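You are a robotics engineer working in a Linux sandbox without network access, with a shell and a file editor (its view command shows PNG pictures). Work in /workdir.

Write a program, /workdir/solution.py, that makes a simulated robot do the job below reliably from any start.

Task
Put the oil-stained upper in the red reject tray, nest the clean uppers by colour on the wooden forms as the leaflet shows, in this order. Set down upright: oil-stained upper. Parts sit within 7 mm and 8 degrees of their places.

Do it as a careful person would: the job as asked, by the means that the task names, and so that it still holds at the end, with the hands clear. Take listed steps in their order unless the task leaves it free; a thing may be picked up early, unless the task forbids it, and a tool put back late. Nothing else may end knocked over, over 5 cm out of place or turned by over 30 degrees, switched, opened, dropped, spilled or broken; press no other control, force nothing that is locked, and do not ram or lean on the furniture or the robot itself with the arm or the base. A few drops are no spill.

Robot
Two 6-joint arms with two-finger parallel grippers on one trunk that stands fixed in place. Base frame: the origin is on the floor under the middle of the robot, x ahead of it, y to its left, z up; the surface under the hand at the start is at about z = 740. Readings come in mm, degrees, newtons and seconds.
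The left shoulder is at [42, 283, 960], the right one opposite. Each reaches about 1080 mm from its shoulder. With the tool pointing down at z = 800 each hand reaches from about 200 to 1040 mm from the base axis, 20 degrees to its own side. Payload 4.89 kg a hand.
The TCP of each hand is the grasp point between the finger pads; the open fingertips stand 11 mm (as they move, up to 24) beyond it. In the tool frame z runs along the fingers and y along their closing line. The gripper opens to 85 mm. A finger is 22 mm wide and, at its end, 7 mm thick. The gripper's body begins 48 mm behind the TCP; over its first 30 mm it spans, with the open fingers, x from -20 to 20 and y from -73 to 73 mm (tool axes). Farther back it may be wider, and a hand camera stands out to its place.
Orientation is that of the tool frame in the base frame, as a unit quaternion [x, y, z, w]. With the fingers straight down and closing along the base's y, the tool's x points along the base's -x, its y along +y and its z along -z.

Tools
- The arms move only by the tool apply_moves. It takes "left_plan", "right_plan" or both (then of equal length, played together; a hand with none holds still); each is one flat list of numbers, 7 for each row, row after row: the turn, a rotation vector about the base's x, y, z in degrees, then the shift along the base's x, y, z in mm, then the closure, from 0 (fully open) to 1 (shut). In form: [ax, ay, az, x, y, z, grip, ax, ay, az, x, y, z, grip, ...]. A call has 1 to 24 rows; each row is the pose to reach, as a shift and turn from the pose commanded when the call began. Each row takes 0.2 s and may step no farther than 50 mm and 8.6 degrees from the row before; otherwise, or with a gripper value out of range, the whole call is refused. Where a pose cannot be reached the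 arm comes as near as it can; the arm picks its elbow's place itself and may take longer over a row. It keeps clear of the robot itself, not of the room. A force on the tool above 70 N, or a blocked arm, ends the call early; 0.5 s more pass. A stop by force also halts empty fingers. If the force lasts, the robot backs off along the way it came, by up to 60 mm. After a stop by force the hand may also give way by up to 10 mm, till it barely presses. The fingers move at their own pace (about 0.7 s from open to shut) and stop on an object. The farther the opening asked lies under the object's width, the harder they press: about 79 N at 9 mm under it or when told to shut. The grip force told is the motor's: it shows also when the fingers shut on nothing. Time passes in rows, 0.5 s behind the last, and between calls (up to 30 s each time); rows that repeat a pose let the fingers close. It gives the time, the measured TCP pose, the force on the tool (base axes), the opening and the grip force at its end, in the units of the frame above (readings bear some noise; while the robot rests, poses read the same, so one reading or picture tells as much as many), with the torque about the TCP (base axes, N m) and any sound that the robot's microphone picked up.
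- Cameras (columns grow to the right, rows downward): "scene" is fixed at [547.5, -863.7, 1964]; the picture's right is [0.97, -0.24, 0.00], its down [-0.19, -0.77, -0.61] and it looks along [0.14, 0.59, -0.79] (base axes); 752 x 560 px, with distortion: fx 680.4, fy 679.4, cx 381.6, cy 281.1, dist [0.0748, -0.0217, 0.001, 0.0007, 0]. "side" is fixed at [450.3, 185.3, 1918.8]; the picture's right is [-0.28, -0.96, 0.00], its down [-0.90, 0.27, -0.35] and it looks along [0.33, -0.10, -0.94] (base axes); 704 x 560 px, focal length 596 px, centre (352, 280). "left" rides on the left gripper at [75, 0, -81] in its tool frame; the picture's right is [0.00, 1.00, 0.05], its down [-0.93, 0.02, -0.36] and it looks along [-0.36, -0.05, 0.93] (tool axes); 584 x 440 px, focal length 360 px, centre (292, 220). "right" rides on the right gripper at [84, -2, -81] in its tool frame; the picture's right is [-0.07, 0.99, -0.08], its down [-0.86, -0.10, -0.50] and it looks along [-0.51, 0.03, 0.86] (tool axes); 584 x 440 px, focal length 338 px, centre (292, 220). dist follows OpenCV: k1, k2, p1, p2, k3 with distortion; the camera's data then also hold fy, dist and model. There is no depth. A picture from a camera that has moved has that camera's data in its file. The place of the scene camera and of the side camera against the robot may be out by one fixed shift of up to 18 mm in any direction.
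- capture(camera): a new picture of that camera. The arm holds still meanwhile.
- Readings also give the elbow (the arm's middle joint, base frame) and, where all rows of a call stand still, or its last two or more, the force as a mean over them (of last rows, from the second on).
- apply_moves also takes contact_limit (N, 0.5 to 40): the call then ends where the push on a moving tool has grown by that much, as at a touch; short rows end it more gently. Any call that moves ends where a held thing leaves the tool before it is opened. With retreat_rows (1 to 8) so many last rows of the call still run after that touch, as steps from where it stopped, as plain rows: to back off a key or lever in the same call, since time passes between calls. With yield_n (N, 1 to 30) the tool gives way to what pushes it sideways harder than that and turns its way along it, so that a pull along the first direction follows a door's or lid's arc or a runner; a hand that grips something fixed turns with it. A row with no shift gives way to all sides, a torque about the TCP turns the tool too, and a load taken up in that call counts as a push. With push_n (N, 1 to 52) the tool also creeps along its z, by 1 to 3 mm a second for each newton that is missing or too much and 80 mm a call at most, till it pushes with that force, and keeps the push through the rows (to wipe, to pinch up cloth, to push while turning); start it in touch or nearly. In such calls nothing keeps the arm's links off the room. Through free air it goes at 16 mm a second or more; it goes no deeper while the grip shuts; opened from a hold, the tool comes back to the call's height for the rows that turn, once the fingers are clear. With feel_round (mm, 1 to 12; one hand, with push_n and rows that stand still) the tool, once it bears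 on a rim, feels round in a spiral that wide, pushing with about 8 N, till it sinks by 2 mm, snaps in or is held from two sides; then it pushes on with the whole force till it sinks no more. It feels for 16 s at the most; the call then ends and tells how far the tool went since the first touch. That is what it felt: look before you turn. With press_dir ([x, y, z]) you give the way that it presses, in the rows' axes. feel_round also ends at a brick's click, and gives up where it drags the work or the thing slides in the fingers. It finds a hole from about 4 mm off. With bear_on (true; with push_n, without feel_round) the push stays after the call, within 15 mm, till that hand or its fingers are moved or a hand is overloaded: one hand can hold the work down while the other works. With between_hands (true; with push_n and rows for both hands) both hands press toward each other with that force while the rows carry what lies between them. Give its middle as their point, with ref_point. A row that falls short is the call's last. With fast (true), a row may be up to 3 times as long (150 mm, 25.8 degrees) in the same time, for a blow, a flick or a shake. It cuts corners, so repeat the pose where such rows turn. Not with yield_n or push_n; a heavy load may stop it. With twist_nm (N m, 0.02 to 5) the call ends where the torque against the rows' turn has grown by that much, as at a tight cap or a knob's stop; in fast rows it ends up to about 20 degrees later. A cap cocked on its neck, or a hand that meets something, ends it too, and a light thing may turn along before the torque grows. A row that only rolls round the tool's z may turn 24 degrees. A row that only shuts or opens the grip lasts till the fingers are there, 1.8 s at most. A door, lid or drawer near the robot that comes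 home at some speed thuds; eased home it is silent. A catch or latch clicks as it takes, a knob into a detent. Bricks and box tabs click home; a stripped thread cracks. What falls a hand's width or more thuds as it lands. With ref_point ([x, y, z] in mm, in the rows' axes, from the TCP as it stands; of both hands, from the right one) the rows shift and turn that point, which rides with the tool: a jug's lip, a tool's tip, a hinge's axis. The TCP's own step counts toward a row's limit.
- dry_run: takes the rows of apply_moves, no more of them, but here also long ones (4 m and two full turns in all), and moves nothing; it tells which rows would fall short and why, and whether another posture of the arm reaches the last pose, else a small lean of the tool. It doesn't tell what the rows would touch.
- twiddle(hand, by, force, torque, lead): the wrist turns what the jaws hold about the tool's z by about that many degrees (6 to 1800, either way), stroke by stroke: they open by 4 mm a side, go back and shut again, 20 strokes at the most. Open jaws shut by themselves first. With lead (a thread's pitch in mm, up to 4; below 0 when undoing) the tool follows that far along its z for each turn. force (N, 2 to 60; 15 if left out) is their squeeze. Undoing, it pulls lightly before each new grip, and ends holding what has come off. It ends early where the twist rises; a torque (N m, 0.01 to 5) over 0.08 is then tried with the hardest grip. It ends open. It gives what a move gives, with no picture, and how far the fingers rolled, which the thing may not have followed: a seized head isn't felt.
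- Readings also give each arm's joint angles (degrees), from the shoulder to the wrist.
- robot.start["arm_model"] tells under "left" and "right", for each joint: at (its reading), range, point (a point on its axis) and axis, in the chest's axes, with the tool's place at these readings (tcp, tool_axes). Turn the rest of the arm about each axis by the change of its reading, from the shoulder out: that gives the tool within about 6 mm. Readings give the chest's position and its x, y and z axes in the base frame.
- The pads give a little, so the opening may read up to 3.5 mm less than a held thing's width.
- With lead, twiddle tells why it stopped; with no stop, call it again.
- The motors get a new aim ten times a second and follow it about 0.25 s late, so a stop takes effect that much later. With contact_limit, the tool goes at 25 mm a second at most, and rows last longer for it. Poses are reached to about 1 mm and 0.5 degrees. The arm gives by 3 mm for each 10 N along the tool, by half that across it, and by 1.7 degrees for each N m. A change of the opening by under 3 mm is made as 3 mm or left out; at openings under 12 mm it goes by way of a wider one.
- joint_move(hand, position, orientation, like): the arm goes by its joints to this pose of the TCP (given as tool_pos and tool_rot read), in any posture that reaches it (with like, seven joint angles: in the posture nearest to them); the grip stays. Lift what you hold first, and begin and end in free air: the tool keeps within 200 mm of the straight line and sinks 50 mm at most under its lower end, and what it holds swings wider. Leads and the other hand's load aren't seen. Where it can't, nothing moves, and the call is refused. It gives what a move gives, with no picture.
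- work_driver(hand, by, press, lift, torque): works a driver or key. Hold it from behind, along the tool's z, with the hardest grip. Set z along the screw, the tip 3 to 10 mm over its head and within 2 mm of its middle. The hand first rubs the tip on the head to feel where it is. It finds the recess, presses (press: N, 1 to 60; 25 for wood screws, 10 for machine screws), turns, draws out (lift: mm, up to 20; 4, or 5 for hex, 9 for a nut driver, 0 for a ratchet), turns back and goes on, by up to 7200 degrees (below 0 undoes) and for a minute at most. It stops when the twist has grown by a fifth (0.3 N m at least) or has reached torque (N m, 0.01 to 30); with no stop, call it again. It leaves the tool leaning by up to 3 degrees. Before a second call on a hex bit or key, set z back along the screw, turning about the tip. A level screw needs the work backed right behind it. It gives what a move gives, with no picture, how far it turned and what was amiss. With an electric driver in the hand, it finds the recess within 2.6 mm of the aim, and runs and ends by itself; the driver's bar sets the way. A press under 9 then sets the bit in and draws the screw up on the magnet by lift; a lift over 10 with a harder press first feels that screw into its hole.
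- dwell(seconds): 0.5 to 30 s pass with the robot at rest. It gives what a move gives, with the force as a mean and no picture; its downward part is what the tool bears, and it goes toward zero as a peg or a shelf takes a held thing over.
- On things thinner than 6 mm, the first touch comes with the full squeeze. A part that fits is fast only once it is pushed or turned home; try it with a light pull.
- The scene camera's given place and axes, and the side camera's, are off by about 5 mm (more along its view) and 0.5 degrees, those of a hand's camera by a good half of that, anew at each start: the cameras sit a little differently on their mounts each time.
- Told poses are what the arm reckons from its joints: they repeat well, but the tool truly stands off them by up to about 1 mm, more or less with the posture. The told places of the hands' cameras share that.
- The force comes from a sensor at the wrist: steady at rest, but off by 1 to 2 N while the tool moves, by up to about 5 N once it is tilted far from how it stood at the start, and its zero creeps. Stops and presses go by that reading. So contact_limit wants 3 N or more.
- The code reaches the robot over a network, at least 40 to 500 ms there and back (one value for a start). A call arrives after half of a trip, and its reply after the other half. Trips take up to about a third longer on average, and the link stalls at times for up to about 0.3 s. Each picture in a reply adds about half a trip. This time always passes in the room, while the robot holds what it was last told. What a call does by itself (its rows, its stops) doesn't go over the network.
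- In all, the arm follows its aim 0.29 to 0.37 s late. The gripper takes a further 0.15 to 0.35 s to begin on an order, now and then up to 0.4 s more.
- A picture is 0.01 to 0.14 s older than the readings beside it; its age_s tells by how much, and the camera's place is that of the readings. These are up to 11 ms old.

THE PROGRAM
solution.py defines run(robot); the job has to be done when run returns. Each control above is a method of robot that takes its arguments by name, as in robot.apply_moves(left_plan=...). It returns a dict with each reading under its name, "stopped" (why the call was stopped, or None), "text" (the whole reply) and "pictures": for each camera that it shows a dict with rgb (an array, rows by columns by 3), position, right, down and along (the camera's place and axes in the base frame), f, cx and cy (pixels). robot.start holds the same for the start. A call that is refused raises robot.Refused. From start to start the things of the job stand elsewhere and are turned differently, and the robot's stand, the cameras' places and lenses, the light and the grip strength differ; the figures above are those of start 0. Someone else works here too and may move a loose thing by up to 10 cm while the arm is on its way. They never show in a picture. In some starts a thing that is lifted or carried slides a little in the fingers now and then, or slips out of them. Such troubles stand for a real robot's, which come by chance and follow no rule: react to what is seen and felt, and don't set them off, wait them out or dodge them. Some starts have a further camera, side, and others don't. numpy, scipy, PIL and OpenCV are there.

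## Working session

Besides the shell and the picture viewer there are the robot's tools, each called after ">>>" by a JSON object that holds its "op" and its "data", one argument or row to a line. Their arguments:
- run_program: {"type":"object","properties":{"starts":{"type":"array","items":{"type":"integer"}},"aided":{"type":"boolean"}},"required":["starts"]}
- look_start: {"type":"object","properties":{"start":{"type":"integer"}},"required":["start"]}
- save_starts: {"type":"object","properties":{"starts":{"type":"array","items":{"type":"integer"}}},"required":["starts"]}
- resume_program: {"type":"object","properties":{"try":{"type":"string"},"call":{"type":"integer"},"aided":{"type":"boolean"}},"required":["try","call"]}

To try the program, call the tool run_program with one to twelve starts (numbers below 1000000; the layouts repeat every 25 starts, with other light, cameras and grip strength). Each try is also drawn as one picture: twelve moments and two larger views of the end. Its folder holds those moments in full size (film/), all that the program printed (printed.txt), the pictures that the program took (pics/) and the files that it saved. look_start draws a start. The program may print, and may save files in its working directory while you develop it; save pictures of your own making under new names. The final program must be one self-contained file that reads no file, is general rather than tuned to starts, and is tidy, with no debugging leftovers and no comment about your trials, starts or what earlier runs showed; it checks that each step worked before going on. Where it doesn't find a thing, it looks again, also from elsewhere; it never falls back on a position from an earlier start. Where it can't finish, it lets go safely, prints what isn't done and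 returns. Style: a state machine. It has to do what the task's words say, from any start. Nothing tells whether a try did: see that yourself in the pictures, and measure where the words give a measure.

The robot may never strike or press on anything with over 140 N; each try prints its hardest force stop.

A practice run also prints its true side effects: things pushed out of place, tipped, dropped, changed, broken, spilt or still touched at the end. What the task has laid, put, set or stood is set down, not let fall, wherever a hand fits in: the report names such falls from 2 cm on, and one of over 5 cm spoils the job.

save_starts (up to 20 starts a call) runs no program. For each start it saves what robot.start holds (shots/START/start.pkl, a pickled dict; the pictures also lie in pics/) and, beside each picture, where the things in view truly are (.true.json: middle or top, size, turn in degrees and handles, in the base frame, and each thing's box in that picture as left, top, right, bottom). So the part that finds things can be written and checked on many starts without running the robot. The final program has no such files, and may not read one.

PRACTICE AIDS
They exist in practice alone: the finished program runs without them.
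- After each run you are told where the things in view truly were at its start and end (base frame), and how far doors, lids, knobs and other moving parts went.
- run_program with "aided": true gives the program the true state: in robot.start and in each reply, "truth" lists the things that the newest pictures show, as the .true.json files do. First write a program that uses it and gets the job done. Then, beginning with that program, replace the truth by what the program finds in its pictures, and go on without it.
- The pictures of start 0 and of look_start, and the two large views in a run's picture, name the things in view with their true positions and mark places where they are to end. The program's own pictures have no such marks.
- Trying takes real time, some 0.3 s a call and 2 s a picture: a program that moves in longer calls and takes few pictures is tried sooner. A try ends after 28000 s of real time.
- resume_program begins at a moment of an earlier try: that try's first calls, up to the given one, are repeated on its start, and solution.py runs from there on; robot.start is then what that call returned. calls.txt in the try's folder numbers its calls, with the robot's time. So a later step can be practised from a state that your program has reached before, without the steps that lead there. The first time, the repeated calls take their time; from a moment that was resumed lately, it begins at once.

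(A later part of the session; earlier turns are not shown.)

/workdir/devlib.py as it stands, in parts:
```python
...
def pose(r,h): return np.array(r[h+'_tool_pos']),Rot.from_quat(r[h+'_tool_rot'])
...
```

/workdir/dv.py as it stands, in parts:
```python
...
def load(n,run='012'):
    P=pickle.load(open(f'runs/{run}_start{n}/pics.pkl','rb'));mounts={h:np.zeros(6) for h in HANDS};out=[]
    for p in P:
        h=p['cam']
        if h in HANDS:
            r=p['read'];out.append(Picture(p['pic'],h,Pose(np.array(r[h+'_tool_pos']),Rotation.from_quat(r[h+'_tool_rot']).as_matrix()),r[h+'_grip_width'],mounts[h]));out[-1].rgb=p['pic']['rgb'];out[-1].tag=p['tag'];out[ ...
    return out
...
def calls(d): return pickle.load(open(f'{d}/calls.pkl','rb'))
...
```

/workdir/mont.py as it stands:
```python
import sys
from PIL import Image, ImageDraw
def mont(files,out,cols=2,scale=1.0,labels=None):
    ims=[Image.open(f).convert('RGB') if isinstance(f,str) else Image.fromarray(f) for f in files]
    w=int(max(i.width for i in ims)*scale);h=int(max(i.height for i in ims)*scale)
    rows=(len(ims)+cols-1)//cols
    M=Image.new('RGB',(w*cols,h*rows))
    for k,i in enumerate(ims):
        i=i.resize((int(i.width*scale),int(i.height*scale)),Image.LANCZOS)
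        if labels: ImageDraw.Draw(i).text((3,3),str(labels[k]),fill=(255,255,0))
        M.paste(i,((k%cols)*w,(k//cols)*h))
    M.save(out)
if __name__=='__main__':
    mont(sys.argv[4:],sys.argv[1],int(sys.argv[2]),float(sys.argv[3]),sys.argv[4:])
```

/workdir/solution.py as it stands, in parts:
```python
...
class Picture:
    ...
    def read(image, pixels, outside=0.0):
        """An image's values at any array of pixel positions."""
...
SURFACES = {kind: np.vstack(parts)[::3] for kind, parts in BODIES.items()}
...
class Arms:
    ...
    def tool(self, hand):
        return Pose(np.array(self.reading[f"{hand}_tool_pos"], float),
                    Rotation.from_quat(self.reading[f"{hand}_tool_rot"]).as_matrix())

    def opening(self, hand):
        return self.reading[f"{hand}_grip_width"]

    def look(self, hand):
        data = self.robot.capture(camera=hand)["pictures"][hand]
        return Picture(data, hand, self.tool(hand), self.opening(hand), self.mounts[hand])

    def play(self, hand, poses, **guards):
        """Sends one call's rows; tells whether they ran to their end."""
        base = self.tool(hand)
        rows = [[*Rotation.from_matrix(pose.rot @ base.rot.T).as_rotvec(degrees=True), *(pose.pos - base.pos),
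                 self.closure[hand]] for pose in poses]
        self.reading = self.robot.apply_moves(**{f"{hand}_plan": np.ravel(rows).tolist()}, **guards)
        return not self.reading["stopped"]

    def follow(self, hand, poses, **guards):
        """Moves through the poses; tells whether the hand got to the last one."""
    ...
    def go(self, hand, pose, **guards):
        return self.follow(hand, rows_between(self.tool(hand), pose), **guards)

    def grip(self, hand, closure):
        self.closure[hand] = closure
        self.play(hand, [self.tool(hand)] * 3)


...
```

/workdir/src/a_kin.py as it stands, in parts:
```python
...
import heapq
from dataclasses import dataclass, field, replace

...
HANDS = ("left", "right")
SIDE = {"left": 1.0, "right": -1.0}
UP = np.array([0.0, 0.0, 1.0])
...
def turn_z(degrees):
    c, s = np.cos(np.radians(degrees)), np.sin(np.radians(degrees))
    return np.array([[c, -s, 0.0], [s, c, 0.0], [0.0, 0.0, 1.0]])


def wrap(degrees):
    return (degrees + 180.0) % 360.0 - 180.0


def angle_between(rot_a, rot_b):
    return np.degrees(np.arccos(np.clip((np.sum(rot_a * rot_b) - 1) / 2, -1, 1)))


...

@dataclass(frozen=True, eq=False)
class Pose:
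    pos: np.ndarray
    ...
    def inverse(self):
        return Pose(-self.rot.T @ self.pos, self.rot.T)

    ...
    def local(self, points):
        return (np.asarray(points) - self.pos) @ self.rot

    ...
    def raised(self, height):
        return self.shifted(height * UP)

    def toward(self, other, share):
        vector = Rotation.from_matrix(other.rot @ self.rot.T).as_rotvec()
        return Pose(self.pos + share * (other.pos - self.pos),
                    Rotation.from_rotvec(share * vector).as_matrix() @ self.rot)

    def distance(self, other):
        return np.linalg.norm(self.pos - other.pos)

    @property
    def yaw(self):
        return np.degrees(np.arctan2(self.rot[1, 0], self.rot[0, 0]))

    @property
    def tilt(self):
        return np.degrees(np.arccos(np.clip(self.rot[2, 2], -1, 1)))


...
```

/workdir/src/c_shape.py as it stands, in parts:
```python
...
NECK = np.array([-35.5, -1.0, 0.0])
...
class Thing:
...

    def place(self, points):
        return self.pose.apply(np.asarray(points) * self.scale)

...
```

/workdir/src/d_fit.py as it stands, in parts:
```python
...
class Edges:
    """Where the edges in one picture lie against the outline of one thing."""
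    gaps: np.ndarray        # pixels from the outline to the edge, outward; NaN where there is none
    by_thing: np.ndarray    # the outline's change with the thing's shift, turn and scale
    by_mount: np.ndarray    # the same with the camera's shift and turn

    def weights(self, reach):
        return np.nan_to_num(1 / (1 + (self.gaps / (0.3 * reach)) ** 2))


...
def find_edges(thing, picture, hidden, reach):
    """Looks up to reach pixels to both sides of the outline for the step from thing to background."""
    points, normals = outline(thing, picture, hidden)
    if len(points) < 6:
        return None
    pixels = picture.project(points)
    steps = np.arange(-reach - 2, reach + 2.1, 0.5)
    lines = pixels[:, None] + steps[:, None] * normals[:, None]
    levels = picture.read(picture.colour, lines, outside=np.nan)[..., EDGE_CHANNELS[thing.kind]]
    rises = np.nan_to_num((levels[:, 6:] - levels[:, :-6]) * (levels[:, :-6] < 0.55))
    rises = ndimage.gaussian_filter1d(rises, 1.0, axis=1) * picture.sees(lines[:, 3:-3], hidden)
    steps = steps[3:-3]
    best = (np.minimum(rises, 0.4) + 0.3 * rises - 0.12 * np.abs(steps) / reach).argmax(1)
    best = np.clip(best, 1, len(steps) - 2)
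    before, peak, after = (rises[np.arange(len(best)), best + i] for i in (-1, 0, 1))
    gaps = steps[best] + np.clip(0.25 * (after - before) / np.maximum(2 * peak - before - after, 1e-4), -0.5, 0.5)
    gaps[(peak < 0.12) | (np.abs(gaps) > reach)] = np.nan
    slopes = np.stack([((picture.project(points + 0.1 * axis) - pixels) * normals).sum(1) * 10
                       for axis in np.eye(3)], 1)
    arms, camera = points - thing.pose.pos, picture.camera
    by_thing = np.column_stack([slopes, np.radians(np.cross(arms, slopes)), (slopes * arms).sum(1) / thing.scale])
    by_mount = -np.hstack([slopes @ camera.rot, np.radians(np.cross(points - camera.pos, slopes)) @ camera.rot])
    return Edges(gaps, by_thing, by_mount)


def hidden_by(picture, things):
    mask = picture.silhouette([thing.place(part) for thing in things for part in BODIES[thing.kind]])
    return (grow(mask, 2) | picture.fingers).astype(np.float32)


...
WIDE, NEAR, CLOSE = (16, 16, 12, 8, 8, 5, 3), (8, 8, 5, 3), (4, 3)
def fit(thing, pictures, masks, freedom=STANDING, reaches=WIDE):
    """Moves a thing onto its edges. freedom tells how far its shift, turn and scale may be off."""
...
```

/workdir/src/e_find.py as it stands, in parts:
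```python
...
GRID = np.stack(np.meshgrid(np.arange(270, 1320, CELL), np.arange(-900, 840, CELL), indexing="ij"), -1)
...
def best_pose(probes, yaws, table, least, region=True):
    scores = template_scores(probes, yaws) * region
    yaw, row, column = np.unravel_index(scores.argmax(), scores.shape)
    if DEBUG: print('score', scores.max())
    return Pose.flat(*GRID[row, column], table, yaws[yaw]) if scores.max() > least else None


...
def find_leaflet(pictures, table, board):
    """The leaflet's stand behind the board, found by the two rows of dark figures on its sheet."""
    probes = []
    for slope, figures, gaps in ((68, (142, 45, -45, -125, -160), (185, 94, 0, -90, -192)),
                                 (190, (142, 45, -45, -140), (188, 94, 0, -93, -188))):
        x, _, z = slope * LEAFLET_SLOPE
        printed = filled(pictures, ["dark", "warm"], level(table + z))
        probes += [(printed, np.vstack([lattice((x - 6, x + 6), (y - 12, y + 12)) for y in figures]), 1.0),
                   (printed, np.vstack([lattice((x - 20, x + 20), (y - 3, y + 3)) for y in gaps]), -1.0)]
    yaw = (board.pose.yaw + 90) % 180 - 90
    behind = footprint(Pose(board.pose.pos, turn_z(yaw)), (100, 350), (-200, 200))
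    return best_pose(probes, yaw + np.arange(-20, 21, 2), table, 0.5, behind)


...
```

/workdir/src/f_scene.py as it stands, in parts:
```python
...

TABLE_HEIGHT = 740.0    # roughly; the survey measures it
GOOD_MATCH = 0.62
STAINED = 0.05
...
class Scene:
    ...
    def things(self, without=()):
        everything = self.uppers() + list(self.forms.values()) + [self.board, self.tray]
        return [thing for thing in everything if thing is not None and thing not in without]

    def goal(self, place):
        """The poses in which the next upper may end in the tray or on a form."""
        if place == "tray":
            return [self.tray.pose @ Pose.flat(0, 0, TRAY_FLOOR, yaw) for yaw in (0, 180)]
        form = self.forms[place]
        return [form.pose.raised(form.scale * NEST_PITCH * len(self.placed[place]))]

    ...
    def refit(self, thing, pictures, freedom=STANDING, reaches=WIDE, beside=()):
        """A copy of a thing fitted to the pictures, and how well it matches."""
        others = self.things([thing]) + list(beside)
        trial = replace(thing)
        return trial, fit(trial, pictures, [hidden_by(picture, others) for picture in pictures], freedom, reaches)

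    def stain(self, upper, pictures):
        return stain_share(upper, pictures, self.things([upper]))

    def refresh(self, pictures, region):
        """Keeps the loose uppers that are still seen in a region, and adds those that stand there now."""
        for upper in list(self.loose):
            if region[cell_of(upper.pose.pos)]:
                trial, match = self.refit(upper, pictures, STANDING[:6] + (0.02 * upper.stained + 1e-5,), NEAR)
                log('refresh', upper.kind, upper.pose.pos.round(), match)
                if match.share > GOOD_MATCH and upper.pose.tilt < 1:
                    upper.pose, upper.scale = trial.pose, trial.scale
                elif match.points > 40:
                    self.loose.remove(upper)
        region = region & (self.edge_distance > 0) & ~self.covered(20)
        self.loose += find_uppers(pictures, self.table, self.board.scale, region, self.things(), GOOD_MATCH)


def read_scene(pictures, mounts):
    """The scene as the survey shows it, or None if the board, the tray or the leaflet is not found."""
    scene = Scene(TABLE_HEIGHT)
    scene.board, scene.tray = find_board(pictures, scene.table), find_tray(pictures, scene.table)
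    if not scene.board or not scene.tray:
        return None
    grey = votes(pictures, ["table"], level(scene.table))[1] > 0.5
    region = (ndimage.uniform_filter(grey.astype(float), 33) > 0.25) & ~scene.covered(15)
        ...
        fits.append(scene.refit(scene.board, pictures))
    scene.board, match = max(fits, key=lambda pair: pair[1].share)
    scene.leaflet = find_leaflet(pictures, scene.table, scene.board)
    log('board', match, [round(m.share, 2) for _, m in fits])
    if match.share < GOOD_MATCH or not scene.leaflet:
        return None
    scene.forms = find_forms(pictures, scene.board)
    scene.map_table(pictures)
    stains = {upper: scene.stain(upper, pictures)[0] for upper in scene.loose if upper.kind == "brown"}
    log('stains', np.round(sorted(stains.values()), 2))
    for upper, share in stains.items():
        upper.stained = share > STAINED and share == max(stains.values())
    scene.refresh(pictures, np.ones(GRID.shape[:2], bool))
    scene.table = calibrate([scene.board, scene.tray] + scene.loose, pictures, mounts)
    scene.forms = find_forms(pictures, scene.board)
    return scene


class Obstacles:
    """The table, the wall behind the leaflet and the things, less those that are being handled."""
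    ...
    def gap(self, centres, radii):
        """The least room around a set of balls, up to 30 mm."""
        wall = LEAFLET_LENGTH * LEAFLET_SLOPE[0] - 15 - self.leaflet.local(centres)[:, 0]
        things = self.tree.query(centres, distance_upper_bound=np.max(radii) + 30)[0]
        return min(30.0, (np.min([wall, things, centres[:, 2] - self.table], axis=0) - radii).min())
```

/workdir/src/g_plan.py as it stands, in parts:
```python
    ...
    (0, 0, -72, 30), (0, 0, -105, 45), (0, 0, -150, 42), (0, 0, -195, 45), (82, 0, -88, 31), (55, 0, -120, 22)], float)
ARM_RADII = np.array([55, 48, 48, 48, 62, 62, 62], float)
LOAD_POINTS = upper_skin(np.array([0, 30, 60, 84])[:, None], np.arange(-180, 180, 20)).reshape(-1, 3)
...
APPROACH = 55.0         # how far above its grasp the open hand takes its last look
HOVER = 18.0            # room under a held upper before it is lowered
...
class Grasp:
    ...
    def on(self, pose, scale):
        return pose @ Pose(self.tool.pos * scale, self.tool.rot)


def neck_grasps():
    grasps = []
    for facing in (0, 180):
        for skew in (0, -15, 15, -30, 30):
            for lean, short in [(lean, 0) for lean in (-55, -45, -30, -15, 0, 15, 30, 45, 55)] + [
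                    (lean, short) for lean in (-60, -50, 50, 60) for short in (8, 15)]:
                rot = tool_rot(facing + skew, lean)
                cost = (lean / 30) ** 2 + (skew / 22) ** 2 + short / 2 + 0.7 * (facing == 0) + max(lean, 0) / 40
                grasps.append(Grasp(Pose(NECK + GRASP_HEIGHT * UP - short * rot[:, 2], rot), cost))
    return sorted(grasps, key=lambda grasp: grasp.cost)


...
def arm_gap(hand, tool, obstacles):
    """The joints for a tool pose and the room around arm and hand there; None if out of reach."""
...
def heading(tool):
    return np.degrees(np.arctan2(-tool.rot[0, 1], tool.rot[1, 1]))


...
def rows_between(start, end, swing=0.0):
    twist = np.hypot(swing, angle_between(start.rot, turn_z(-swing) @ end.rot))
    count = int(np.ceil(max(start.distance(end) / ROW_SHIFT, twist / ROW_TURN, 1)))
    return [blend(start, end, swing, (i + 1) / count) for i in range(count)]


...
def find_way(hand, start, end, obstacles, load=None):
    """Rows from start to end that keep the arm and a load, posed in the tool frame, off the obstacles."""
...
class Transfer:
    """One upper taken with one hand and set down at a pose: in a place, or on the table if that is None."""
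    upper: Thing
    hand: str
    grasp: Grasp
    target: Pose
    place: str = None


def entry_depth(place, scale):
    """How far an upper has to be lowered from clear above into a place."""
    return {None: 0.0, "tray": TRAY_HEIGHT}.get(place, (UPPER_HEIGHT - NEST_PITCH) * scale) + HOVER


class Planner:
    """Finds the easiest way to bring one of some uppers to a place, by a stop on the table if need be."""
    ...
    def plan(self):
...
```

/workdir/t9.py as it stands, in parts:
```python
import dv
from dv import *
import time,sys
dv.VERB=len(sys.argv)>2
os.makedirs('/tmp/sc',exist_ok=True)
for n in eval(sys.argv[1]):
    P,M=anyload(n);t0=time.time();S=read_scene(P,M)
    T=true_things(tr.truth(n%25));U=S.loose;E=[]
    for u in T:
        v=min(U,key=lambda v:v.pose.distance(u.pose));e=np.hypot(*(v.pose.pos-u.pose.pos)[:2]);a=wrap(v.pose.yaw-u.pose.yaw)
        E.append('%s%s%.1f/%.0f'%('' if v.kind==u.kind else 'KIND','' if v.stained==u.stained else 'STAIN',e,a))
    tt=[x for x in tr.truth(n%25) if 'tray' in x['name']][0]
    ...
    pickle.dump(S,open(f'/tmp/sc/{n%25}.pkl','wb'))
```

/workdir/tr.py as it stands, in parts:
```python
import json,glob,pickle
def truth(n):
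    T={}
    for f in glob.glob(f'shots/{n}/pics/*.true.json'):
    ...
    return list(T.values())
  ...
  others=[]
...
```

View /workdir/start0/pics/000_scene.png

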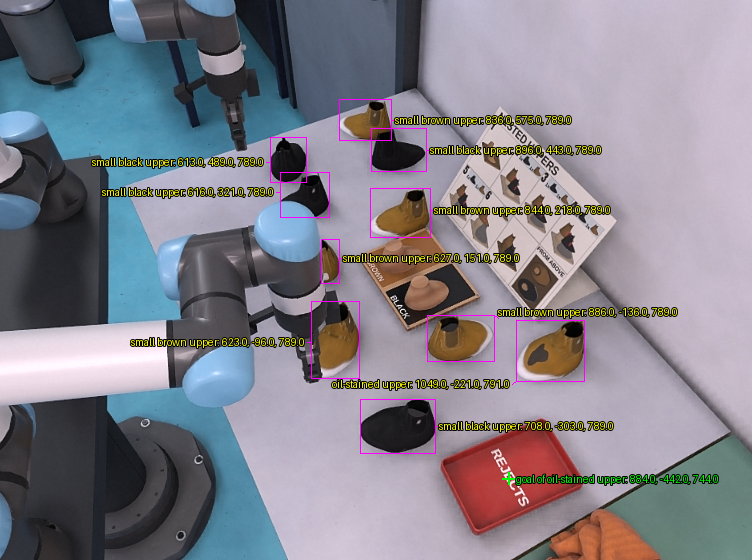

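View /workdir/start0/pics/000_side.png

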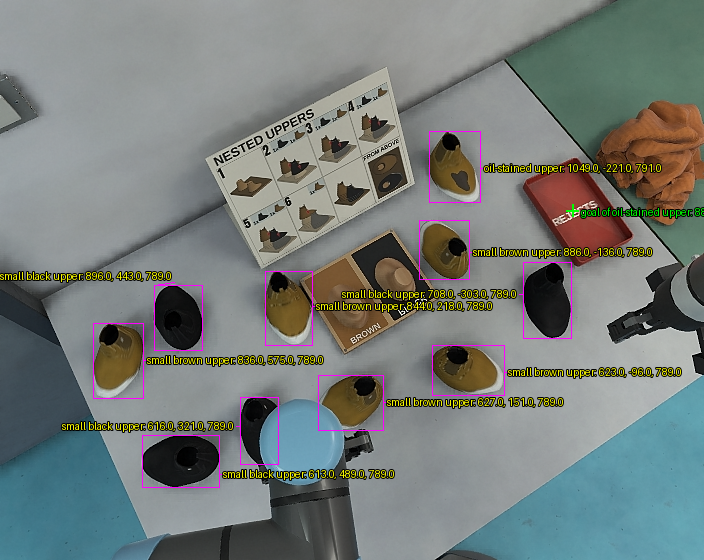

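```bash
cd /workdir && cp -r /tmp/sc sc && sed -i 's#/tmp/sc#/workdir/sc#g' t9.py t10.py && cat runs/011_start25/printed.txt | head -20; grep -n -B3 -A2 "held thing" runs/01[01]_start25/log.txt | cut -c1-230 | head -70; head -12 runs/011_start25/calls.txt | cut -c1-200; python -c "
import json;print(json.dumps(json.load(open('shots/0/pics/000_scene.true.json')))[:1800])"
```

```text
runs/010_start25/log.txt-18-left go [643.7 -66.9 818. ] err [ 0.   0.3 -0.4] 0.12 None F [0.1, 0.2, 0.2] [-0.02, -0.01, 0.01] w 85.3 0.3 t 31.2
runs/010_start25/log.txt-19-left go [643.7 -66.9 818. ] err [ 0.   0.3 -0.2] 0.12 None F [0.1, 0.0, 0.4] [0.01, -0.04, 0.02] w 46.8 77.6 t 33.3
runs/010_start25/log.txt-20-left go [643.7 -66.9 960. ] err [0.2 0.3 0.4] 0.12 None F [0.0, 0.3, -0.7] [-0.03, -0.01, 0.0] w 46.8 77.3 t 34.9
runs/010_start25/log.txt:21:left go [680.   11.7 990. ] err [-23.1 -50.3 -18.2] 44.94 stopped in row 4 (left hand): the held thing left the tool; the commanded pose is now the measured one F [0.5, 0.2, 0.6] [-0.03, 0.06, -0.02] w 
runs/010_start25/log.txt-22-left go [794.4  90.4 942. ] err [ 0.3 -0.1 -0.7] 0.24 None F [0.0, 0.2, 0.0] [-0.02, -0.03, 0.01] w 32.5 0.1 t 40.2
runs/010_start25/log.txt-23-left go [794.4  90.4 862. ] err [-0.3  0.   0.1] 0.17 None F [-0.1, 0.4, 0.1] [-0.06, -0.06, 0.01] w 32.5 0.0 t 41.5
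--
runs/011_start25/log.txt-3-left go [636.  116.4 880. ] err [-0.4  0.4 -0.7] 0.26 None F [-0.2, 0.6, 0.0] [-0.08, -0.05, 0.02] w 85.3 0.0 t 6.9
runs/011_start25/log.txt-4-left go [636.  116.4 818. ] err [-0.   0.2  0.3] 0.14 None F [0.6, 0.3, 0.4] [-0.04, 0.06, 0.01] w 85.3 0.1 t 8.5
runs/011_start25/log.txt-5-left go [636.  116.4 818. ] err [-0.   0.2  0.6] 0.27 None F [0.3, 0.0, 0.9] [-0.03, 0.09, 0.02] w 46.3 77.5 t 10.3
runs/011_start25/log.txt:6:left go [636.  116.4 960. ] err [-0.3  0.3 -7.2] 0.18 stopped in row 4 (left hand): the held thing left the tool; the commanded pose is now the measured one F [0.3, 0.5, 0.0] [-0.07, 0.01, 0.0] w 32.5 0.
runs/011_start25/log.txt-7-left go [680.  103.4 990. ] err [ 0.2 -0.1 -0.2] 0.16 None F [0.0, 0.0, 0.2] [-0.02, -0.02, -0.01] w 32.5 0.0 t 13.9
runs/011_start25/log.txt-8-left go [794.4  90.4 930. ] err [-0.3  0.3  0.3] 0.31 None F [0.3, 0.2, 0.0] [-0.03, 0.0, -0.01] w 32.5 0.0 t 15.9
--
runs/011_start25/log.txt-52-left go [604.1 454.4 818. ] err [ 0.5 -0.1  0.2] 0.35 None F [0.4, 0.4, 0.9] [-0.04, 0.03, 0.02] w 85.3 0.0 t 92.9
runs/011_start25/log.txt-53-left go [604.1 454.4 818. ] err [ 0.5 -0.  -0.1] 0.33 None F [0.2, 0.3, 0.4] [-0.02, 0.02, 0.01] w 46.8 77.5 t 94.7
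runs/011_start25/log.txt-54-left go [604.1 454.4 960. ] err [-0.1 -0.3 -0.3] 0.35 None F [0.0, 0.0, -0.6] [0.01, -0.03, -0.01] w 46.8 77.6 t 96.4
runs/011_start25/log.txt:55:left go [680.  272.4 990. ] err [-0.5  0.7 -0.1] 0.62 stopped in row 5 (left hand): the held thing left the tool; the commanded pose is now the measured one F [0.1, 0.4, 0.1] [-0.07, 0.0, 0.01] w 33.3 0
runs/011_start25/log.txt-56-left go [794.4  90.4 966. ] err [-0.4 -0.5 -0.1] 0.19 None F [-0.5, 0.2, -0.1] [-0.03, -0.07, 0.0] w 33.3 0.1 t 100.3
runs/011_start25/log.txt-57-left go [794.4  90.4 886. ] err [ 0.9 -0.4  0.1] 0.1 None F [-0.3, 0.1, 0.6] [-0.03, -0.08, -0.02] w 33.3 0.0 t 101.5
1 2.4 s apply_moves
2 4.7 s apply_moves
3 6.9 s apply_moves
4 7.1 s capture
5 8.5 s apply_moves
6 10.3 s apply_moves
7 11.8 s apply_moves
8 13.9 s apply_moves
9 15.9 s apply_moves
10 17.2 s apply_moves
11 19.1 s apply_moves
12 22.6 s apply_moves
{"time_s": 0.0, "things": [{"name": "oil-stained upper", "centre": [1049.0, -221.0, 791.0], "size": [154.0, 96.0, 101.0], "yaw": -165.0, "tilt": 0, "foot_top_z": [740.0, 841.0], "box": [516, 320, 584, 381]}, {"name": "red reject tray", "top": [884.0, -442.0, 744.0], "size": [131.0, 212.0], "yaw": 100.0}, {"name": "small brown upper", "centre": [623.0, -96.0, 789.0], "size": [149.0, 94.0, 97.0], "yaw": -127.0, "tilt": 0, "foot_top_z": [740.0, 837.0], "box": [311, 301, 359, 378]}, {"name": "small brown upper", "centre": [844.0, 218.0, 789.0], "size": [149.0, 94.0, 97.0], "yaw": -178.0, "tilt": 0, "foot_top_z": [740.0, 837.0], "box": [370, 188, 430, 237]}, {"name": "small brown upper", "centre": [886.0, -136.0, 789.0], "size": [149.0, 94.0, 97.0], "yaw": 8.0, "tilt": 0, "foot_top_z": [740.0, 837.0], "box": [427, 315, 494, 361]}, {"name": "small brown upper", "centre": [627.0,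 151.0, 789.0], "size": [149.0, 94.0, 97.0], "yaw": 103.0, "tilt": 0, "foot_top_z": [740.0, 837.0], "box": [321, 239, 339, 283]}, {"name": "small brown upper", "centre": [836.0, 575.0, 789.0], "size": [149.0, 94.0, 97.0], "yaw": 148.0, "tilt": 0, "foot_top_z": [740.0, 837.0], "box": [339, 99, 391, 140]}, {"name": "small black upper", "centre": [896.0, 443.0, 789.0], "size": [149.0, 94.0, 97.0], "yaw": 7.0, "tilt": 0, "foot_top_z": [740.0, 837.0], "box": [371, 128, 426, 171]}, {"name": "small black upper", "centre": [613.0, 489.0, 789.0], "size": [149.0, 94.0, 97.0], "yaw": 74.0, "tilt": 0, "foot_top_z": [740.0, 837.0], "box": [270, 137, 306, 182]}, {"name": "small black upper", "centre": [616.0, 321.0, 789.0], "size": [149.0, 94.0, 97.0], "yaw": -176.0, "tilt": 0, "foot_top_z": [740.0, 837.0], "box": [280, 172, 329, 217]}, {"name": "small black upper", "centre": [708.0, -303.0, 789.0], "size": [149.0, 
```

```bash
cd /workdir && cat > /tmp/w.py <<'E'
from dv import *
c=json.load(open('start0/pics/000_side.json'));print(c)
R=np.column_stack([c['right'],c['down'],c['along']]);p=np.array(c['position'])
S=pickle.load(open('sc/0.pkl','rb'))
for u,v in((40,298),(505,62),(205,157),(387,68),(262,267),(415,191)):
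    d=R@[(u-c['cx'])/c['f'],(v-c['cy'])/c['f'],1]
    for z in (740,987):
        q=p+d*(z-p[2])/d[2];print(u,v,z,S.board.pose.local(q),S.leaflet.local(q))
for n in range(24):
    S=pickle.load(open(f'sc/{n}.pkl','rb'))
    far=max((S.board.pose.local(u.place(SURFACES[u.kind]))[:,0].max()) for u in S.loose)
    neck=max((S.board.pose.local(u.place(NECK))[0]) for u in S.loose)
    print(n,S.board.pose.pos.round(),round(S.board.pose.yaw),round(S.board.scale,3),S.board.pose.local(S.leaflet.pos).round(),round(far),round(neck),'tray',S.board.pose.local(S.tray.pose.pos).round(),round(S.forms['black'].pose.yaw-S.board.pose.yaw))
E
PYTHONPATH=. python /tmp/w.py
```

```text
Traceback (most recent call last):
  File "/tmp/w.py", line 1, in <module>
    from dv import *
  File "/workdir/dv.py", line 1, in <module>
    import glob,pickle,numpy as np,cv2,json
ModuleNotFoundError: No module named 'cv2'
```

```bash
cd /workdir && python - <<'E'
import re
def sub(f,a,b):
    s=open(f).read();assert s.count(a)==1,(f,a,s.count(a));open(f,'w').write(s.replace(a,b))
# edges in units of a pixel or a mm, whichever is larger
sub('src/d_fit.py','''    gaps: np.ndarray        # pixels from the outline to the edge, outward; NaN where there is none''','''    gaps: np.ndarray        # from the outline out to the edge, in pixels or from close by in mm; NaN for none''')
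sub('src/d_fit.py','''    """Looks up to reach pixels to both sides of the outline for the step from thing to background."""''','''    """Looks as far as reach to both sides of the outline for the step from thing to background."""''')
sub('src/d_fit.py','''    lines = pixels[:, None] + steps[:, None] * normals[:, None]''','''    zoom = max(1.0, picture.focal[0] / picture.camera.local(points)[:, 2].mean())
    lines = pixels[:, None] + zoom * steps[:, None] * normals[:, None]''')
sub('src/d_fit.py','''* normals).sum(1) * 10
''','''* normals).sum(1) * 10 / zoom
''')
sub('src/e_find.py','''    return best_pose(probes, yaw + np.arange(-20, 21, 2), table, 0.5, behind)''','''    return best_pose(probes, [yaw], table, 0.4, behind)''')
sub('src/f_scene.py','''LEAFLET_SLOPE[0] - 15 - self''','''LEAFLET_SLOPE[0] + 10 - self''')
sub('src/g_plan.py','''    for facing in (0, 180):
        for skew in (0, -15, 15, -30, 30):''','''    for facing, penalty in ((180, 0.0), (0, 0.7), (90, 8.0), (-90, 8.0)):
        for skew in (0, -15, 15, -30, 30):''')
sub('src/g_plan.py','''short / 2 + 0.7 * (facing == 0) + max''','''short / 2 + penalty + max''')
E
cat > src/i_job.py <<'E'
# ------------------------------------------------------------------------------------------------
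# The job, as a state machine: each state is a method that returns the next one
# ------------------------------------------------------------------------------------------------

WANTED = {"tray": 1, "black": 4, "brown": 5}    # as the task and the leaflet give it
# Views for the left hand, mirrored for the right one: x, y, z, yaw and lean.
PARKED = (400, 640, 1120, 0, 0)
SURVEYS = [
    [(440, 560, 1160, 10, 0), (640, 600, 1150, 0, 5), (780, 480, 1150, 0, 18), (620, 220, 1150, 60, 5),
     (660, 420, 1130, -75, 0), (740, 130, 1100, -15, 15), (460, 170, 1160, -10, 0)],
    [(540, 660, 1170, -25, 5), (720, 640, 1130, -45, 12), (800, 300, 1140, 30, 15), (640, 40, 1140, 10, 10),
     (500, 330, 1180, 50, 0)],
]
HOLDING = 0.7           # the closure that keeps up the full squeeze on a neck
TOUCH, SEATING = 6.0, 30.0      # newtons
SET_WITHIN = (4.0, 4.0)         # mm and degrees; leaves room for what the cameras get wrong
IN_HAND = (3, 3, 4, 3, 3, 3, 1e-5)
MOST_SETBACKS = 10      # since an upper last got to its place


class Job:
    def __init__(self, robot):
        self.arms = Arms(robot)
        self.scene = None
        self.transfer = None
        self.load = None        # the held upper, posed in the tool frame
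        self.trouble = None     # where something last turned out other than expected
        self.setbacks = 0

    def run(self):
        state = self.survey
        while state:
            log('%6.1f #%d' % (self.arms.reading['time_s'], len(REC.calls) - 1), state.__name__)
            state = state()

    # --- Moving and looking ---

    def travel(self, hand, pose, without=()):
        """Brings a hand to a pose, once the other one is out of the way."""
        other = HANDS[1 - HANDS.index(hand)]
        return self.drive(other, fixed_view(other, PARKED)) and self.drive(hand, pose, self.load, without)

    def drive(self, hand, pose, load=None, without=()):
        start = self.arms.tool(hand)
        if start.distance(pose) < 2 and angle_between(start.rot, pose.rot) < 1:
            return True
        way = find_way(hand, start, pose, self.scene and Obstacles(self.scene, without), load)
        if DEBUG and way is None: log('   no way', hand, start.pos.round(), pose.pos.round())
        return way is not None and self.arms.follow(hand, way)

    def sweep(self, views):
        return [self.arms.look(hand) for hand in HANDS for view in views if self.travel(hand, fixed_view(hand, view))]

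    def look_at(self, hand, point, count):
        views = viewpoints(hand, point, self.arms.tool(hand), Obstacles(self.scene), count)
        return [self.arms.look(hand) for view in views if self.travel(hand, view)]

    def holds(self):
        hand = self.transfer.hand
        return 31 < self.arms.opening(hand) < 70 and self.arms.reading[f"{hand}_finger_force"] > 10

    def let_go(self):
        hand = self.transfer.hand
        self.load = None
        self.arms.grip(hand, 0.0)
        self.arms.go(hand, self.arms.tool(hand).raised(APPROACH))

    def setback(self, what, where):
        print(f"{what}; looking again.")
        log('  SETBACK', what, where.round())
        self.setbacks += 1
        self.trouble = where
        return self.search if self.setbacks <= MOST_SETBACKS else self.finish

    def lost(self):
        where = (self.arms.tool(self.transfer.hand) @ self.load.pose).pos
        self.scene.loose.remove(self.transfer.upper)
        self.let_go()
        return self.setback("An upper slipped out of the fingers", where)

    def sighted(self, reaches, within):
        """Looks at the upper from where the hand is; tells whether it is about where it was."""
        upper = self.transfer.upper
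        seen, match = self.scene.refit(upper, [self.arms.look(self.transfer.hand)], reaches=reaches)
        log('   sighted', match, upper.pose.local(seen.pose.pos).round(1), round(wrap(seen.pose.yaw - upper.pose.yaw), 1))
        if match.share < GOOD_MATCH or not upper.pose.is_near(seen.pose, *within):
            return False
        upper.pose = seen.pose
        return True

    # --- States ---

    def survey(self):
        pictures = []
        for views in SURVEYS:
            pictures += self.sweep(views)
            self.scene = read_scene(pictures, self.arms.mounts)
            if self.scene and not self.scene.missing():
                break
        if DEBUG: snapshot(self)
        return self.choose if self.scene else self.finish

    def choose(self):
        scene = self.scene
        place = scene.next_place()
        if place is None:
            return self.inspect
        self.transfer = Planner(scene, scene.waiting(place), place).plan()
        if DEBUG: describe(self.transfer)
        return self.approach if self.transfer else self.finish

    def approach(self):
        upper, hand = self.transfer.upper, self.transfer.hand
        if not self.travel(hand, self.transfer.pick().raised(APPROACH)):
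            return self.setback("The hand did not get to the upper", self.arms.tool(hand).pos)
        if not self.sighted(WIDE, (15, 12)):
            return self.setback("The upper is not where it was", upper.pose.pos)
        return self.grasp

    def grasp(self):
        upper, hand = self.transfer.upper, self.transfer.hand
        pick = self.transfer.pick()
        if self.arms.follow(hand, [pick.raised(APPROACH)] + rows_between(pick.raised(APPROACH), pick),
                            contact_limit=TOUCH) and self.sighted(NEAR, (6, 8)):
            self.arms.grip(hand, HOLDING)
            log('   width', self.arms.opening(hand), self.arms.reading[f"{hand}_finger_force"])
            if self.holds():
                self.load = replace(upper, pose=self.arms.tool(hand).inverse() @ upper.pose)
                return self.carry
        self.let_go()
        return self.setback("The fingers did not get the upper", upper.pose.pos)

    def carry(self):
        transfer, hand = self.transfer, self.transfer.hand
        above = transfer.target.raised(entry_depth(transfer.place, self.load.scale))
        arrived = self.arms.go(hand, self.arms.tool(hand).raised(HOVER)) and self.holds() and self.travel(
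            hand, above @ self.load.pose.inverse(), [transfer.upper])
        if not self.holds():
            return self.lost()
        if not arrived:
            return self.finish
        picture = self.arms.look(hand)
        held = replace(self.load, pose=picture.tool @ self.load.pose)
        match = fit(held, [picture], [hidden_by(picture, [])], IN_HAND)
        log('   in hand', match, self.arms.opening(hand), fmt((picture.tool @ self.load.pose).inverse() @ held.pose))
        if DEBUG: snapshot(self)
        return self.set_down

    def set_down(self):
        transfer, hand, scene = self.transfer, self.transfer.hand, self.scene
        seat = transfer.target @ self.load.pose.inverse()
        above = seat.raised(entry_depth(transfer.place, self.load.scale))
        self.arms.follow(hand, [above] + rows_between(above, seat.raised(-12)), contact_limit=TOUCH)
        log('   touch', (self.arms.tool(hand).pos - seat.pos).round(1), self.arms.reading[f"{hand}_contact_force"], self.arms.opening(hand))
        if self.holds() and transfer.place in scene.forms:
            self.arms.play(hand, [self.arms.tool(hand)] * 12, push_n=SEATING, press_dir=[0, 0, -1])
            log('   press', (self.arms.tool(hand).pos - seat.pos).round(1), self.arms.reading[f"{hand}_contact_force"], self.arms.opening(hand))
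        if not self.holds():
            return self.lost()
        transfer.upper.pose = transfer.target
        self.let_go()
        if transfer.place:
            scene.loose.remove(transfer.upper)
            scene.placed[transfer.place].append(transfer.upper)
            return self.verify
        return self.choose

    def verify(self):
        transfer = self.transfer
        pictures = self.look_at(transfer.hand, transfer.target.pos + 40 * UP, 2 if transfer.place == "tray" else 1)
        if DEBUG: snapshot(self)
        self.setbacks = 0
        return self.choose

    def search(self):
        scene = self.scene
        spot = np.append(self.trouble[:2], scene.table + 30)
        pictures = self.look_at(self.transfer.hand, spot, 3)
        scene.refresh(pictures, np.linalg.norm(GRID - spot[:2], axis=-1) < 220)
        if scene.missing():
            pictures += self.sweep(SURVEYS[0])
            scene.refresh(pictures, np.ones(GRID.shape[:2], bool))
        if DEBUG: snapshot(self)
        return self.finish if scene.missing() else self.choose

    def inspect(self):
        return self.finish

    def finish(self):
        for hand in HANDS:
            self.drive(hand, fixed_view(hand, PARKED))
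        print({place: len(pile) for place, pile in self.scene.placed.items()})


def fixed_view(hand, view):
    x, y, z, yaw, lean = view
    return Pose(np.array([x, SIDE[hand] * y, z]), tool_rot(SIDE[hand] * yaw, lean))


def run(robot):
    Job(robot).run()
E
python - <<'E'
def sub(f,a,b):
    s=open(f).read();assert s.count(a)==1,(f,a,s.count(a));open(f,'w').write(s.replace(a,b))
sub('/workdir/src/a_kin.py','''    @property
    def yaw(self):''','''    def is_near(self, other, distance, angle):
        return self.distance(other) <= distance and angle_between(self.rot, other.rot) <= angle

    @property
    def yaw(self):''')
sub('/workdir/src/i_job.py','''WANTED = {"tray": 1, "black": 4, "brown": 5}    # as the task and the leaflet give it
''','')
sub('/workdir/src/f_scene.py','''TABLE_HEIGHT = 740.0 ''','''WANTED = {"tray": 1, "black": 4, "brown": 5}    # uppers for each place, as the task and the leaflet give it
TABLE_HEIGHT = 740.0 ''')
sub('/workdir/src/f_scene.py','''    def goal(self, place):''','''    def waiting(self, place):
        return [upper for upper in self.loose if upper.home == place]

    def missing(self):
        """The places for which too few uppers are known."""
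        return [place for place, count in WANTED.items() if len(self.waiting(place) + self.placed[place]) < count]

    def next_place(self):
        """The tray first; then black and brown by turns, as in the leaflet."""
        if not self.placed["tray"]:
            return "tray"
        return min(filter(self.waiting, self.forms), key=lambda colour: len(self.placed[colour]), default=None)

    def goal(self, place):''')
sub('/workdir/src/f_scene.py','''self.things(), GOOD_MATCH)
''','''self.things(), GOOD_MATCH)
        self.mark_stained(pictures)

    def mark_stained(self, pictures):
        if "tray" in self.missing() and self.waiting("brown"):
            stains = {upper: self.stain(upper, pictures)[0] for upper in self.waiting("brown")}
            log('stains', np.round(sorted(stains.values()), 2))
            worst = max(stains, key=stains.get)
            worst.stained = stains[worst] > STAINED
''')
sub('/workdir/src/f_scene.py','''    stains = {upper: scene.stain(upper, pictures)[0] for upper in scene.loose if upper.kind == "brown"}
    log('stains', np.round(sorted(stains.values()), 2))
    for upper, share in stains.items():
        upper.stained = share > STAINED and share == max(stains.values())
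''','''    scene.mark_stained(pictures)
''')
sub('/workdir/src/c_shape.py','''    def place(self, points):''','''    @property
    def home(self):
        return "tray" if self.stained else self.kind

    def place(self, points):''')
sub('/workdir/src/g_plan.py','''    place: str = None
''','''    place: str = None

    def pick(self):
        return self.grasp.on(self.upper.pose, self.upper.scale)
''')
sub('/workdir/src/g_plan.py','''@dataclass
class Transfer:''','''def viewpoints(hand, point, start, obstacles, count):
    """Tool poses that show a point from sides as different as can be, the first of them near the start."""
    views = [Pose(point - rot @ (CAMERA + distance * CAMERA_AIM), rot)
             for rot in (tool_rot(yaw, lean) for yaw in range(-120, 121, 20) for lean in (0, 10, 20, 30))
             for distance in (380, 450)]
    views = [view for view in views if arm_gap(hand, view, obstacles)[1] > 25]
    chosen = []
    while views and len(chosen) < count:
        def worth(view):
            spread = min((np.linalg.norm((view.rot - other.rot) @ CAMERA_AIM) for other in chosen), default=0)
            last = chosen[-1] if chosen else start
            return min(spread, 0.7) - last.distance(view) / 3000 - angle_between(last.rot, view.rot) / 1000
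        chosen.append(max(views, key=worth))
    return chosen


@dataclass
class Transfer:''')
sub('/workdir/src/g_plan.py','''ARM_RADII = np''','''CAMERA = np.array([80.0, 0.0, -82.0])           # roughly, in the tool frame
CAMERA_AIM = np.array([-0.276, 0.0, 0.961])     # the middle of what it sees past the fingers
ARM_RADII = np''')
E
cat > rec.py <<'E'


# ---- development only: records every call ----
import pickle as _pickle, time as _time, traceback as _tb
DEBUG = True
np.set_printoptions(linewidth=200, suppress=True, precision=2)
def log(*a):
    with open('log.txt', 'a') as f: print(*a, file=f)
def fmt(p): return '%s %s' % (p.pos.round(1), Rotation.from_matrix(p.rot).as_rotvec(degrees=True).round(1))
def describe(t):
    if t is None: return log('   no plan')
    g = t.grasp.tool; h = round(heading(g)); lean = round(np.degrees(np.arcsin((turn_z(-h) @ g.rot[:, 2])[0])))
    log('   plan', t.upper.home, t.upper.pose.pos.round(), round(t.upper.pose.yaw), round(t.upper.pose.tilt), t.hand, h, lean, '->', t.place, t.target.pos.round(), round(t.target.yaw))
SNAPS = []
def _plain(x):
    if isinstance(x, Pose): return ('Pose', x.pos.copy(), x.rot.copy())
    if isinstance(x, Thing): return ('Thing', x.kind, _plain(x.pose), x.scale, x.stained)
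    if isinstance(x, list): return [_plain(v) for v in x]
    if isinstance(x, dict): return {k: _plain(v) for k, v in x.items()}
    return x
def snapshot(job):
    import sys
    t = job.transfer
    SNAPS.append(dict(n=len(REC.calls) - 1, state=sys._getframe(1).f_code.co_name, scene=job.scene and _plain(vars(job.scene)), load=_plain(job.load), trouble=job.trouble,
                      mounts={h: m.copy() for h, m in job.arms.mounts.items()}, transfer=t and dict(upper=_plain(t.upper), hand=t.hand, grasp=_plain(t.grasp.tool), target=_plain(t.target), place=t.place)))
class _Rec:
    def __init__(s, robot):
        s.r = robot; s.start = robot.start; s.Refused = robot.Refused; s.calls = [('start', {}, s._strip(robot.start))]; s.jpg = {}
    @staticmethod
    def _strip(r):
        r = dict(r); r['pictures'] = {k: {a: b for a, b in v.items() if a != 'rgb'} for k, v in r.get('pictures', {}).items()}; return r
    def __getattr__(s, name):
        def call(**kw):
            r = getattr(s.r, name)(**kw); s.calls.append((name, kw, s._strip(r)))
            if name == 'capture': s.jpg[len(s.calls) - 1] = cv2.imencode('.jpg', np.asarray(r['pictures'][kw['camera']]['rgb'])[..., ::-1], [cv2.IMWRITE_JPEG_QUALITY, 97, cv2.IMWRITE_JPEG_SAMPLING_FACTOR, cv2.IMWRITE_JPEG_SAMPLING_FACTOR_444])[1]
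            if r.get('stopped') and 'as much as was asked' not in r['stopped']: log('   #%d stopped:' % (len(s.calls) - 1), r['stopped'][:110])
            return r
        return call
_run = run
def run(robot):
    global REC
    REC = _Rec(robot); t0 = _time.time()
    try: _run(REC)
    except BaseException: log(_tb.format_exc()); raise
    finally:
        log('real %.0f s, cpu %.0f s, calls %d, pictures %d' % (_time.time() - t0, _time.process_time(), len(REC.calls), len(REC.jpg)))
        _pickle.dump(dict(calls=REC.calls, jpg=REC.jpg, snaps=SNAPS), open('rec.pkl', 'wb'))
E
sed -i 's/if DEBUG: print(/log(/' src/e_find.py
cat > build.py <<'E'
import sys,glob,re
s=''.join(open(f).read() for f in sorted(glob.glob('/workdir/src/*.py')))
if sys.argv[1]=='final':
    s=''.join(l for l in s.splitlines(True) if not re.match(r'\s*(log\(|if DEBUG)',l))
else:
    s+=''.join('\n\n'+open(f).read() for f in sys.argv[2:])+open('/workdir/rec.py').read()
compile(s,'solution.py','exec');open('/workdir/solution.py','w').write(s);print(len(s.splitlines()),'lines')
E
sed -i '/^import heapq/d; s/dataclass, field, replace/dataclass, replace/' src/a_kin.py
python build.py dev; python t10.py '[0,9,21]'
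```

```text
1376 lines
0 5s r180/45:5 l180/-15:3 l180/0:2 r165/0:2 l180/0:1 l180/-15:2 l180/0:1 l165/-15:2 l180/0:1 r165/-15:2
9 6s r180/0:1 r180/0:2 r180/0:2 l180/0:2 r180/0:1 r180/-15:1 r165/0:2 l180/0:2 l0/15:2 l0/15:2
21 6s r180/0:1 r180/0:3 l0/0:3 r180/-15:2 r165/-15:2 r165/0:1 l0/15:2 l-165/-15:2 l-105/-45:13 *l180/60:23 l-165/-15:1
```

>>> {"op": "run_program", "data": {
  "starts": [0,121],
  "aided": true
}}

```text
start 0: the program ran to its end; ended at 223 s after 106 calls; force stops 0; side effects: none; picture: runs/014_start0/film.png
truly, at the start (base frame, mm): oil-stained upper middle [1049.0, -221.0, 791.0], turned -165.0 degrees; red reject tray top [884.0, -442.0, 744.0], turned 100.0 degrees; small brown upper middle [623.0, -96.0, 789.0], turned -127.0 degrees; small brown upper middle [844.0, 218.0, 789.0], turned -178.0 degrees; small brown upper middle [886.0, -136.0, 789.0], turned 8.0 degrees; small brown upper middle [627.0, 151.0, 789.0], turned 103.0 degrees; small brown upper middle [836.0, 575.0, 789.0], turned 148.0 degrees; small black upper middle [896.0, 443.0, 789.0], turned 7.0 degrees; small black upper middle [613.0, 489.0, 789.0], turned 74.0 degrees; small black upper middle [616.0, 321.0, 789.0], turned -176.0 degrees; small black upper middle [708.0, -303.0, 789.0], turned 170.0 degrees
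truly, at the end (base frame, mm): oil-stained upper middle [885.0, -441.0, 794.0], turned -164.0 degrees; red reject tray top [884.0, -442.0, 744.0], turned 100.0 degrees; small brown upper middle [623.0, -96.0, 789.0], turned -127.0 degrees; small brown upper middle [832.0, 101.0, 800.0], turned 15.0 degrees; small brown upper middle [886.0, -136.0, 789.0], turned 8.0 degrees; small brown upper middle [627.0, 151.0, 789.0], turned 103.0 degrees; small brown upper middle [836.0, 575.0, 789.0], turned 148.0 degrees; small black upper middle [896.0, 443.0, 789.0], turned 7.0 degrees; small black upper middle [613.0, 489.0, 789.0], turned 74.0 degrees; small black upper middle [860.0, -10.0, 800.0], turned 15.0 degrees; small black upper middle [708.0, -303.0, 789.0], turned 170.0 degrees; nesting leaflet middle [1088.0, 85.0, 864.0], turned -75.0 degrees
truly, parts that move: light switch rocker turns from -7 (shut) to 7 (open) degrees: 7 at the start, 7 to 7 on the way, 7 at the end
The hand did not get to the upper; looking again.
The fingers did not get the upper; looking again.
The fingers did not get the upper; looking again.
The hand did not get to the upper; looking again.
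The hand did not get to the upper; looking again.
The hand did not get to the upper; looking again.
The hand did not get to the upper; looking again.
The hand did not get to the upper; looking again.
The hand did not get to the upper; looking again.
The hand did not get to the upper; looking again.
The hand did not get to the upper; looking again.
The hand did not get to the upper; looking again.
The hand did not get to the upper; looking again.
The hand did not get to the upper; looking again.
{'tray': 1, 'black': 1, 'brown': 1}

start 121: the program ran to its end; ended at 129 s after 62 calls; force stops 0; side effects: none; picture: runs/014_start121/film.png
truly, at the start (base frame, mm): oil-stained upper middle [571.0, -55.0, 800.0], turned -18.0 degrees; red reject tray top [572.0, -456.0, 753.0], turned 70.0 degrees; small brown upper middle [664.0, 99.0, 799.0], turned 34.0 degrees; small brown upper middle [956.0, 194.0, 799.0], turned -17.0 degrees; small brown upper middle [810.0, -198.0, 799.0], turned -2.0 degrees; small brown upper middle [1101.0, 296.0, 799.0], turned 169.0 degrees; small brown upper middle [1093.0, 439.0, 799.0], turned -98.0 degrees; small black upper middle [833.0, -383.0, 799.0], turned -26.0 degrees; small black upper middle [849.0, 469.0, 799.0], turned -92.0 degrees; small black upper middle [716.0, 233.0, 799.0], turned -9.0 degrees; small black upper middle [635.0, -289.0, 799.0], turned -6.0 degrees; red reject tray middle [572.0, -456.0, 763.0], turned -110.0 degrees
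truly, at the end (base frame, mm): oil-stained upper middle [568.0, -455.0, 804.0], turned 164.0 degrees; red reject tray top [572.0, -456.0, 753.0], turned 70.0 degrees; small brown upper middle [664.0, 99.0, 799.0], turned 34.0 degrees; small brown upper middle [956.0, 194.0, 799.0], turned -17.0 degrees; small brown upper middle [810.0, -198.0, 799.0], turned -2.0 degrees; small brown upper middle [1101.0, 296.0, 799.0], turned 169.0 degrees; small brown upper middle [1093.0, 439.0, 799.0], turned -98.0 degrees; small black upper middle [843.0, -76.0, 811.0], turned -13.0 degrees; small black upper middle [849.0, 469.0, 799.0], turned -92.0 degrees; small black upper middle [716.0, 233.0, 799.0], turned -9.0 degrees; small black upper middle [635.0, -289.0, 799.0], turned -6.0 degrees; nesting leaflet middle [1088.0, -76.0, 873.0], turned -104.0 degrees
The hand did not get to the upper; looking again.
The hand did not get to the upper; looking again.
The hand did not get to the upper; looking again.
The hand did not get to the upper; looking again.
The hand did not get to the upper; looking again.
The hand did not get to the upper; looking again.
The hand did not get to the upper; looking again.
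The hand did not get to the upper; looking again.
The hand did not get to the upper; looking again.
The hand did not get to the upper; looking again.
The hand did not get to the upper; looking again.
{'tray': 1, 'black': 1, 'brown': 0}
```

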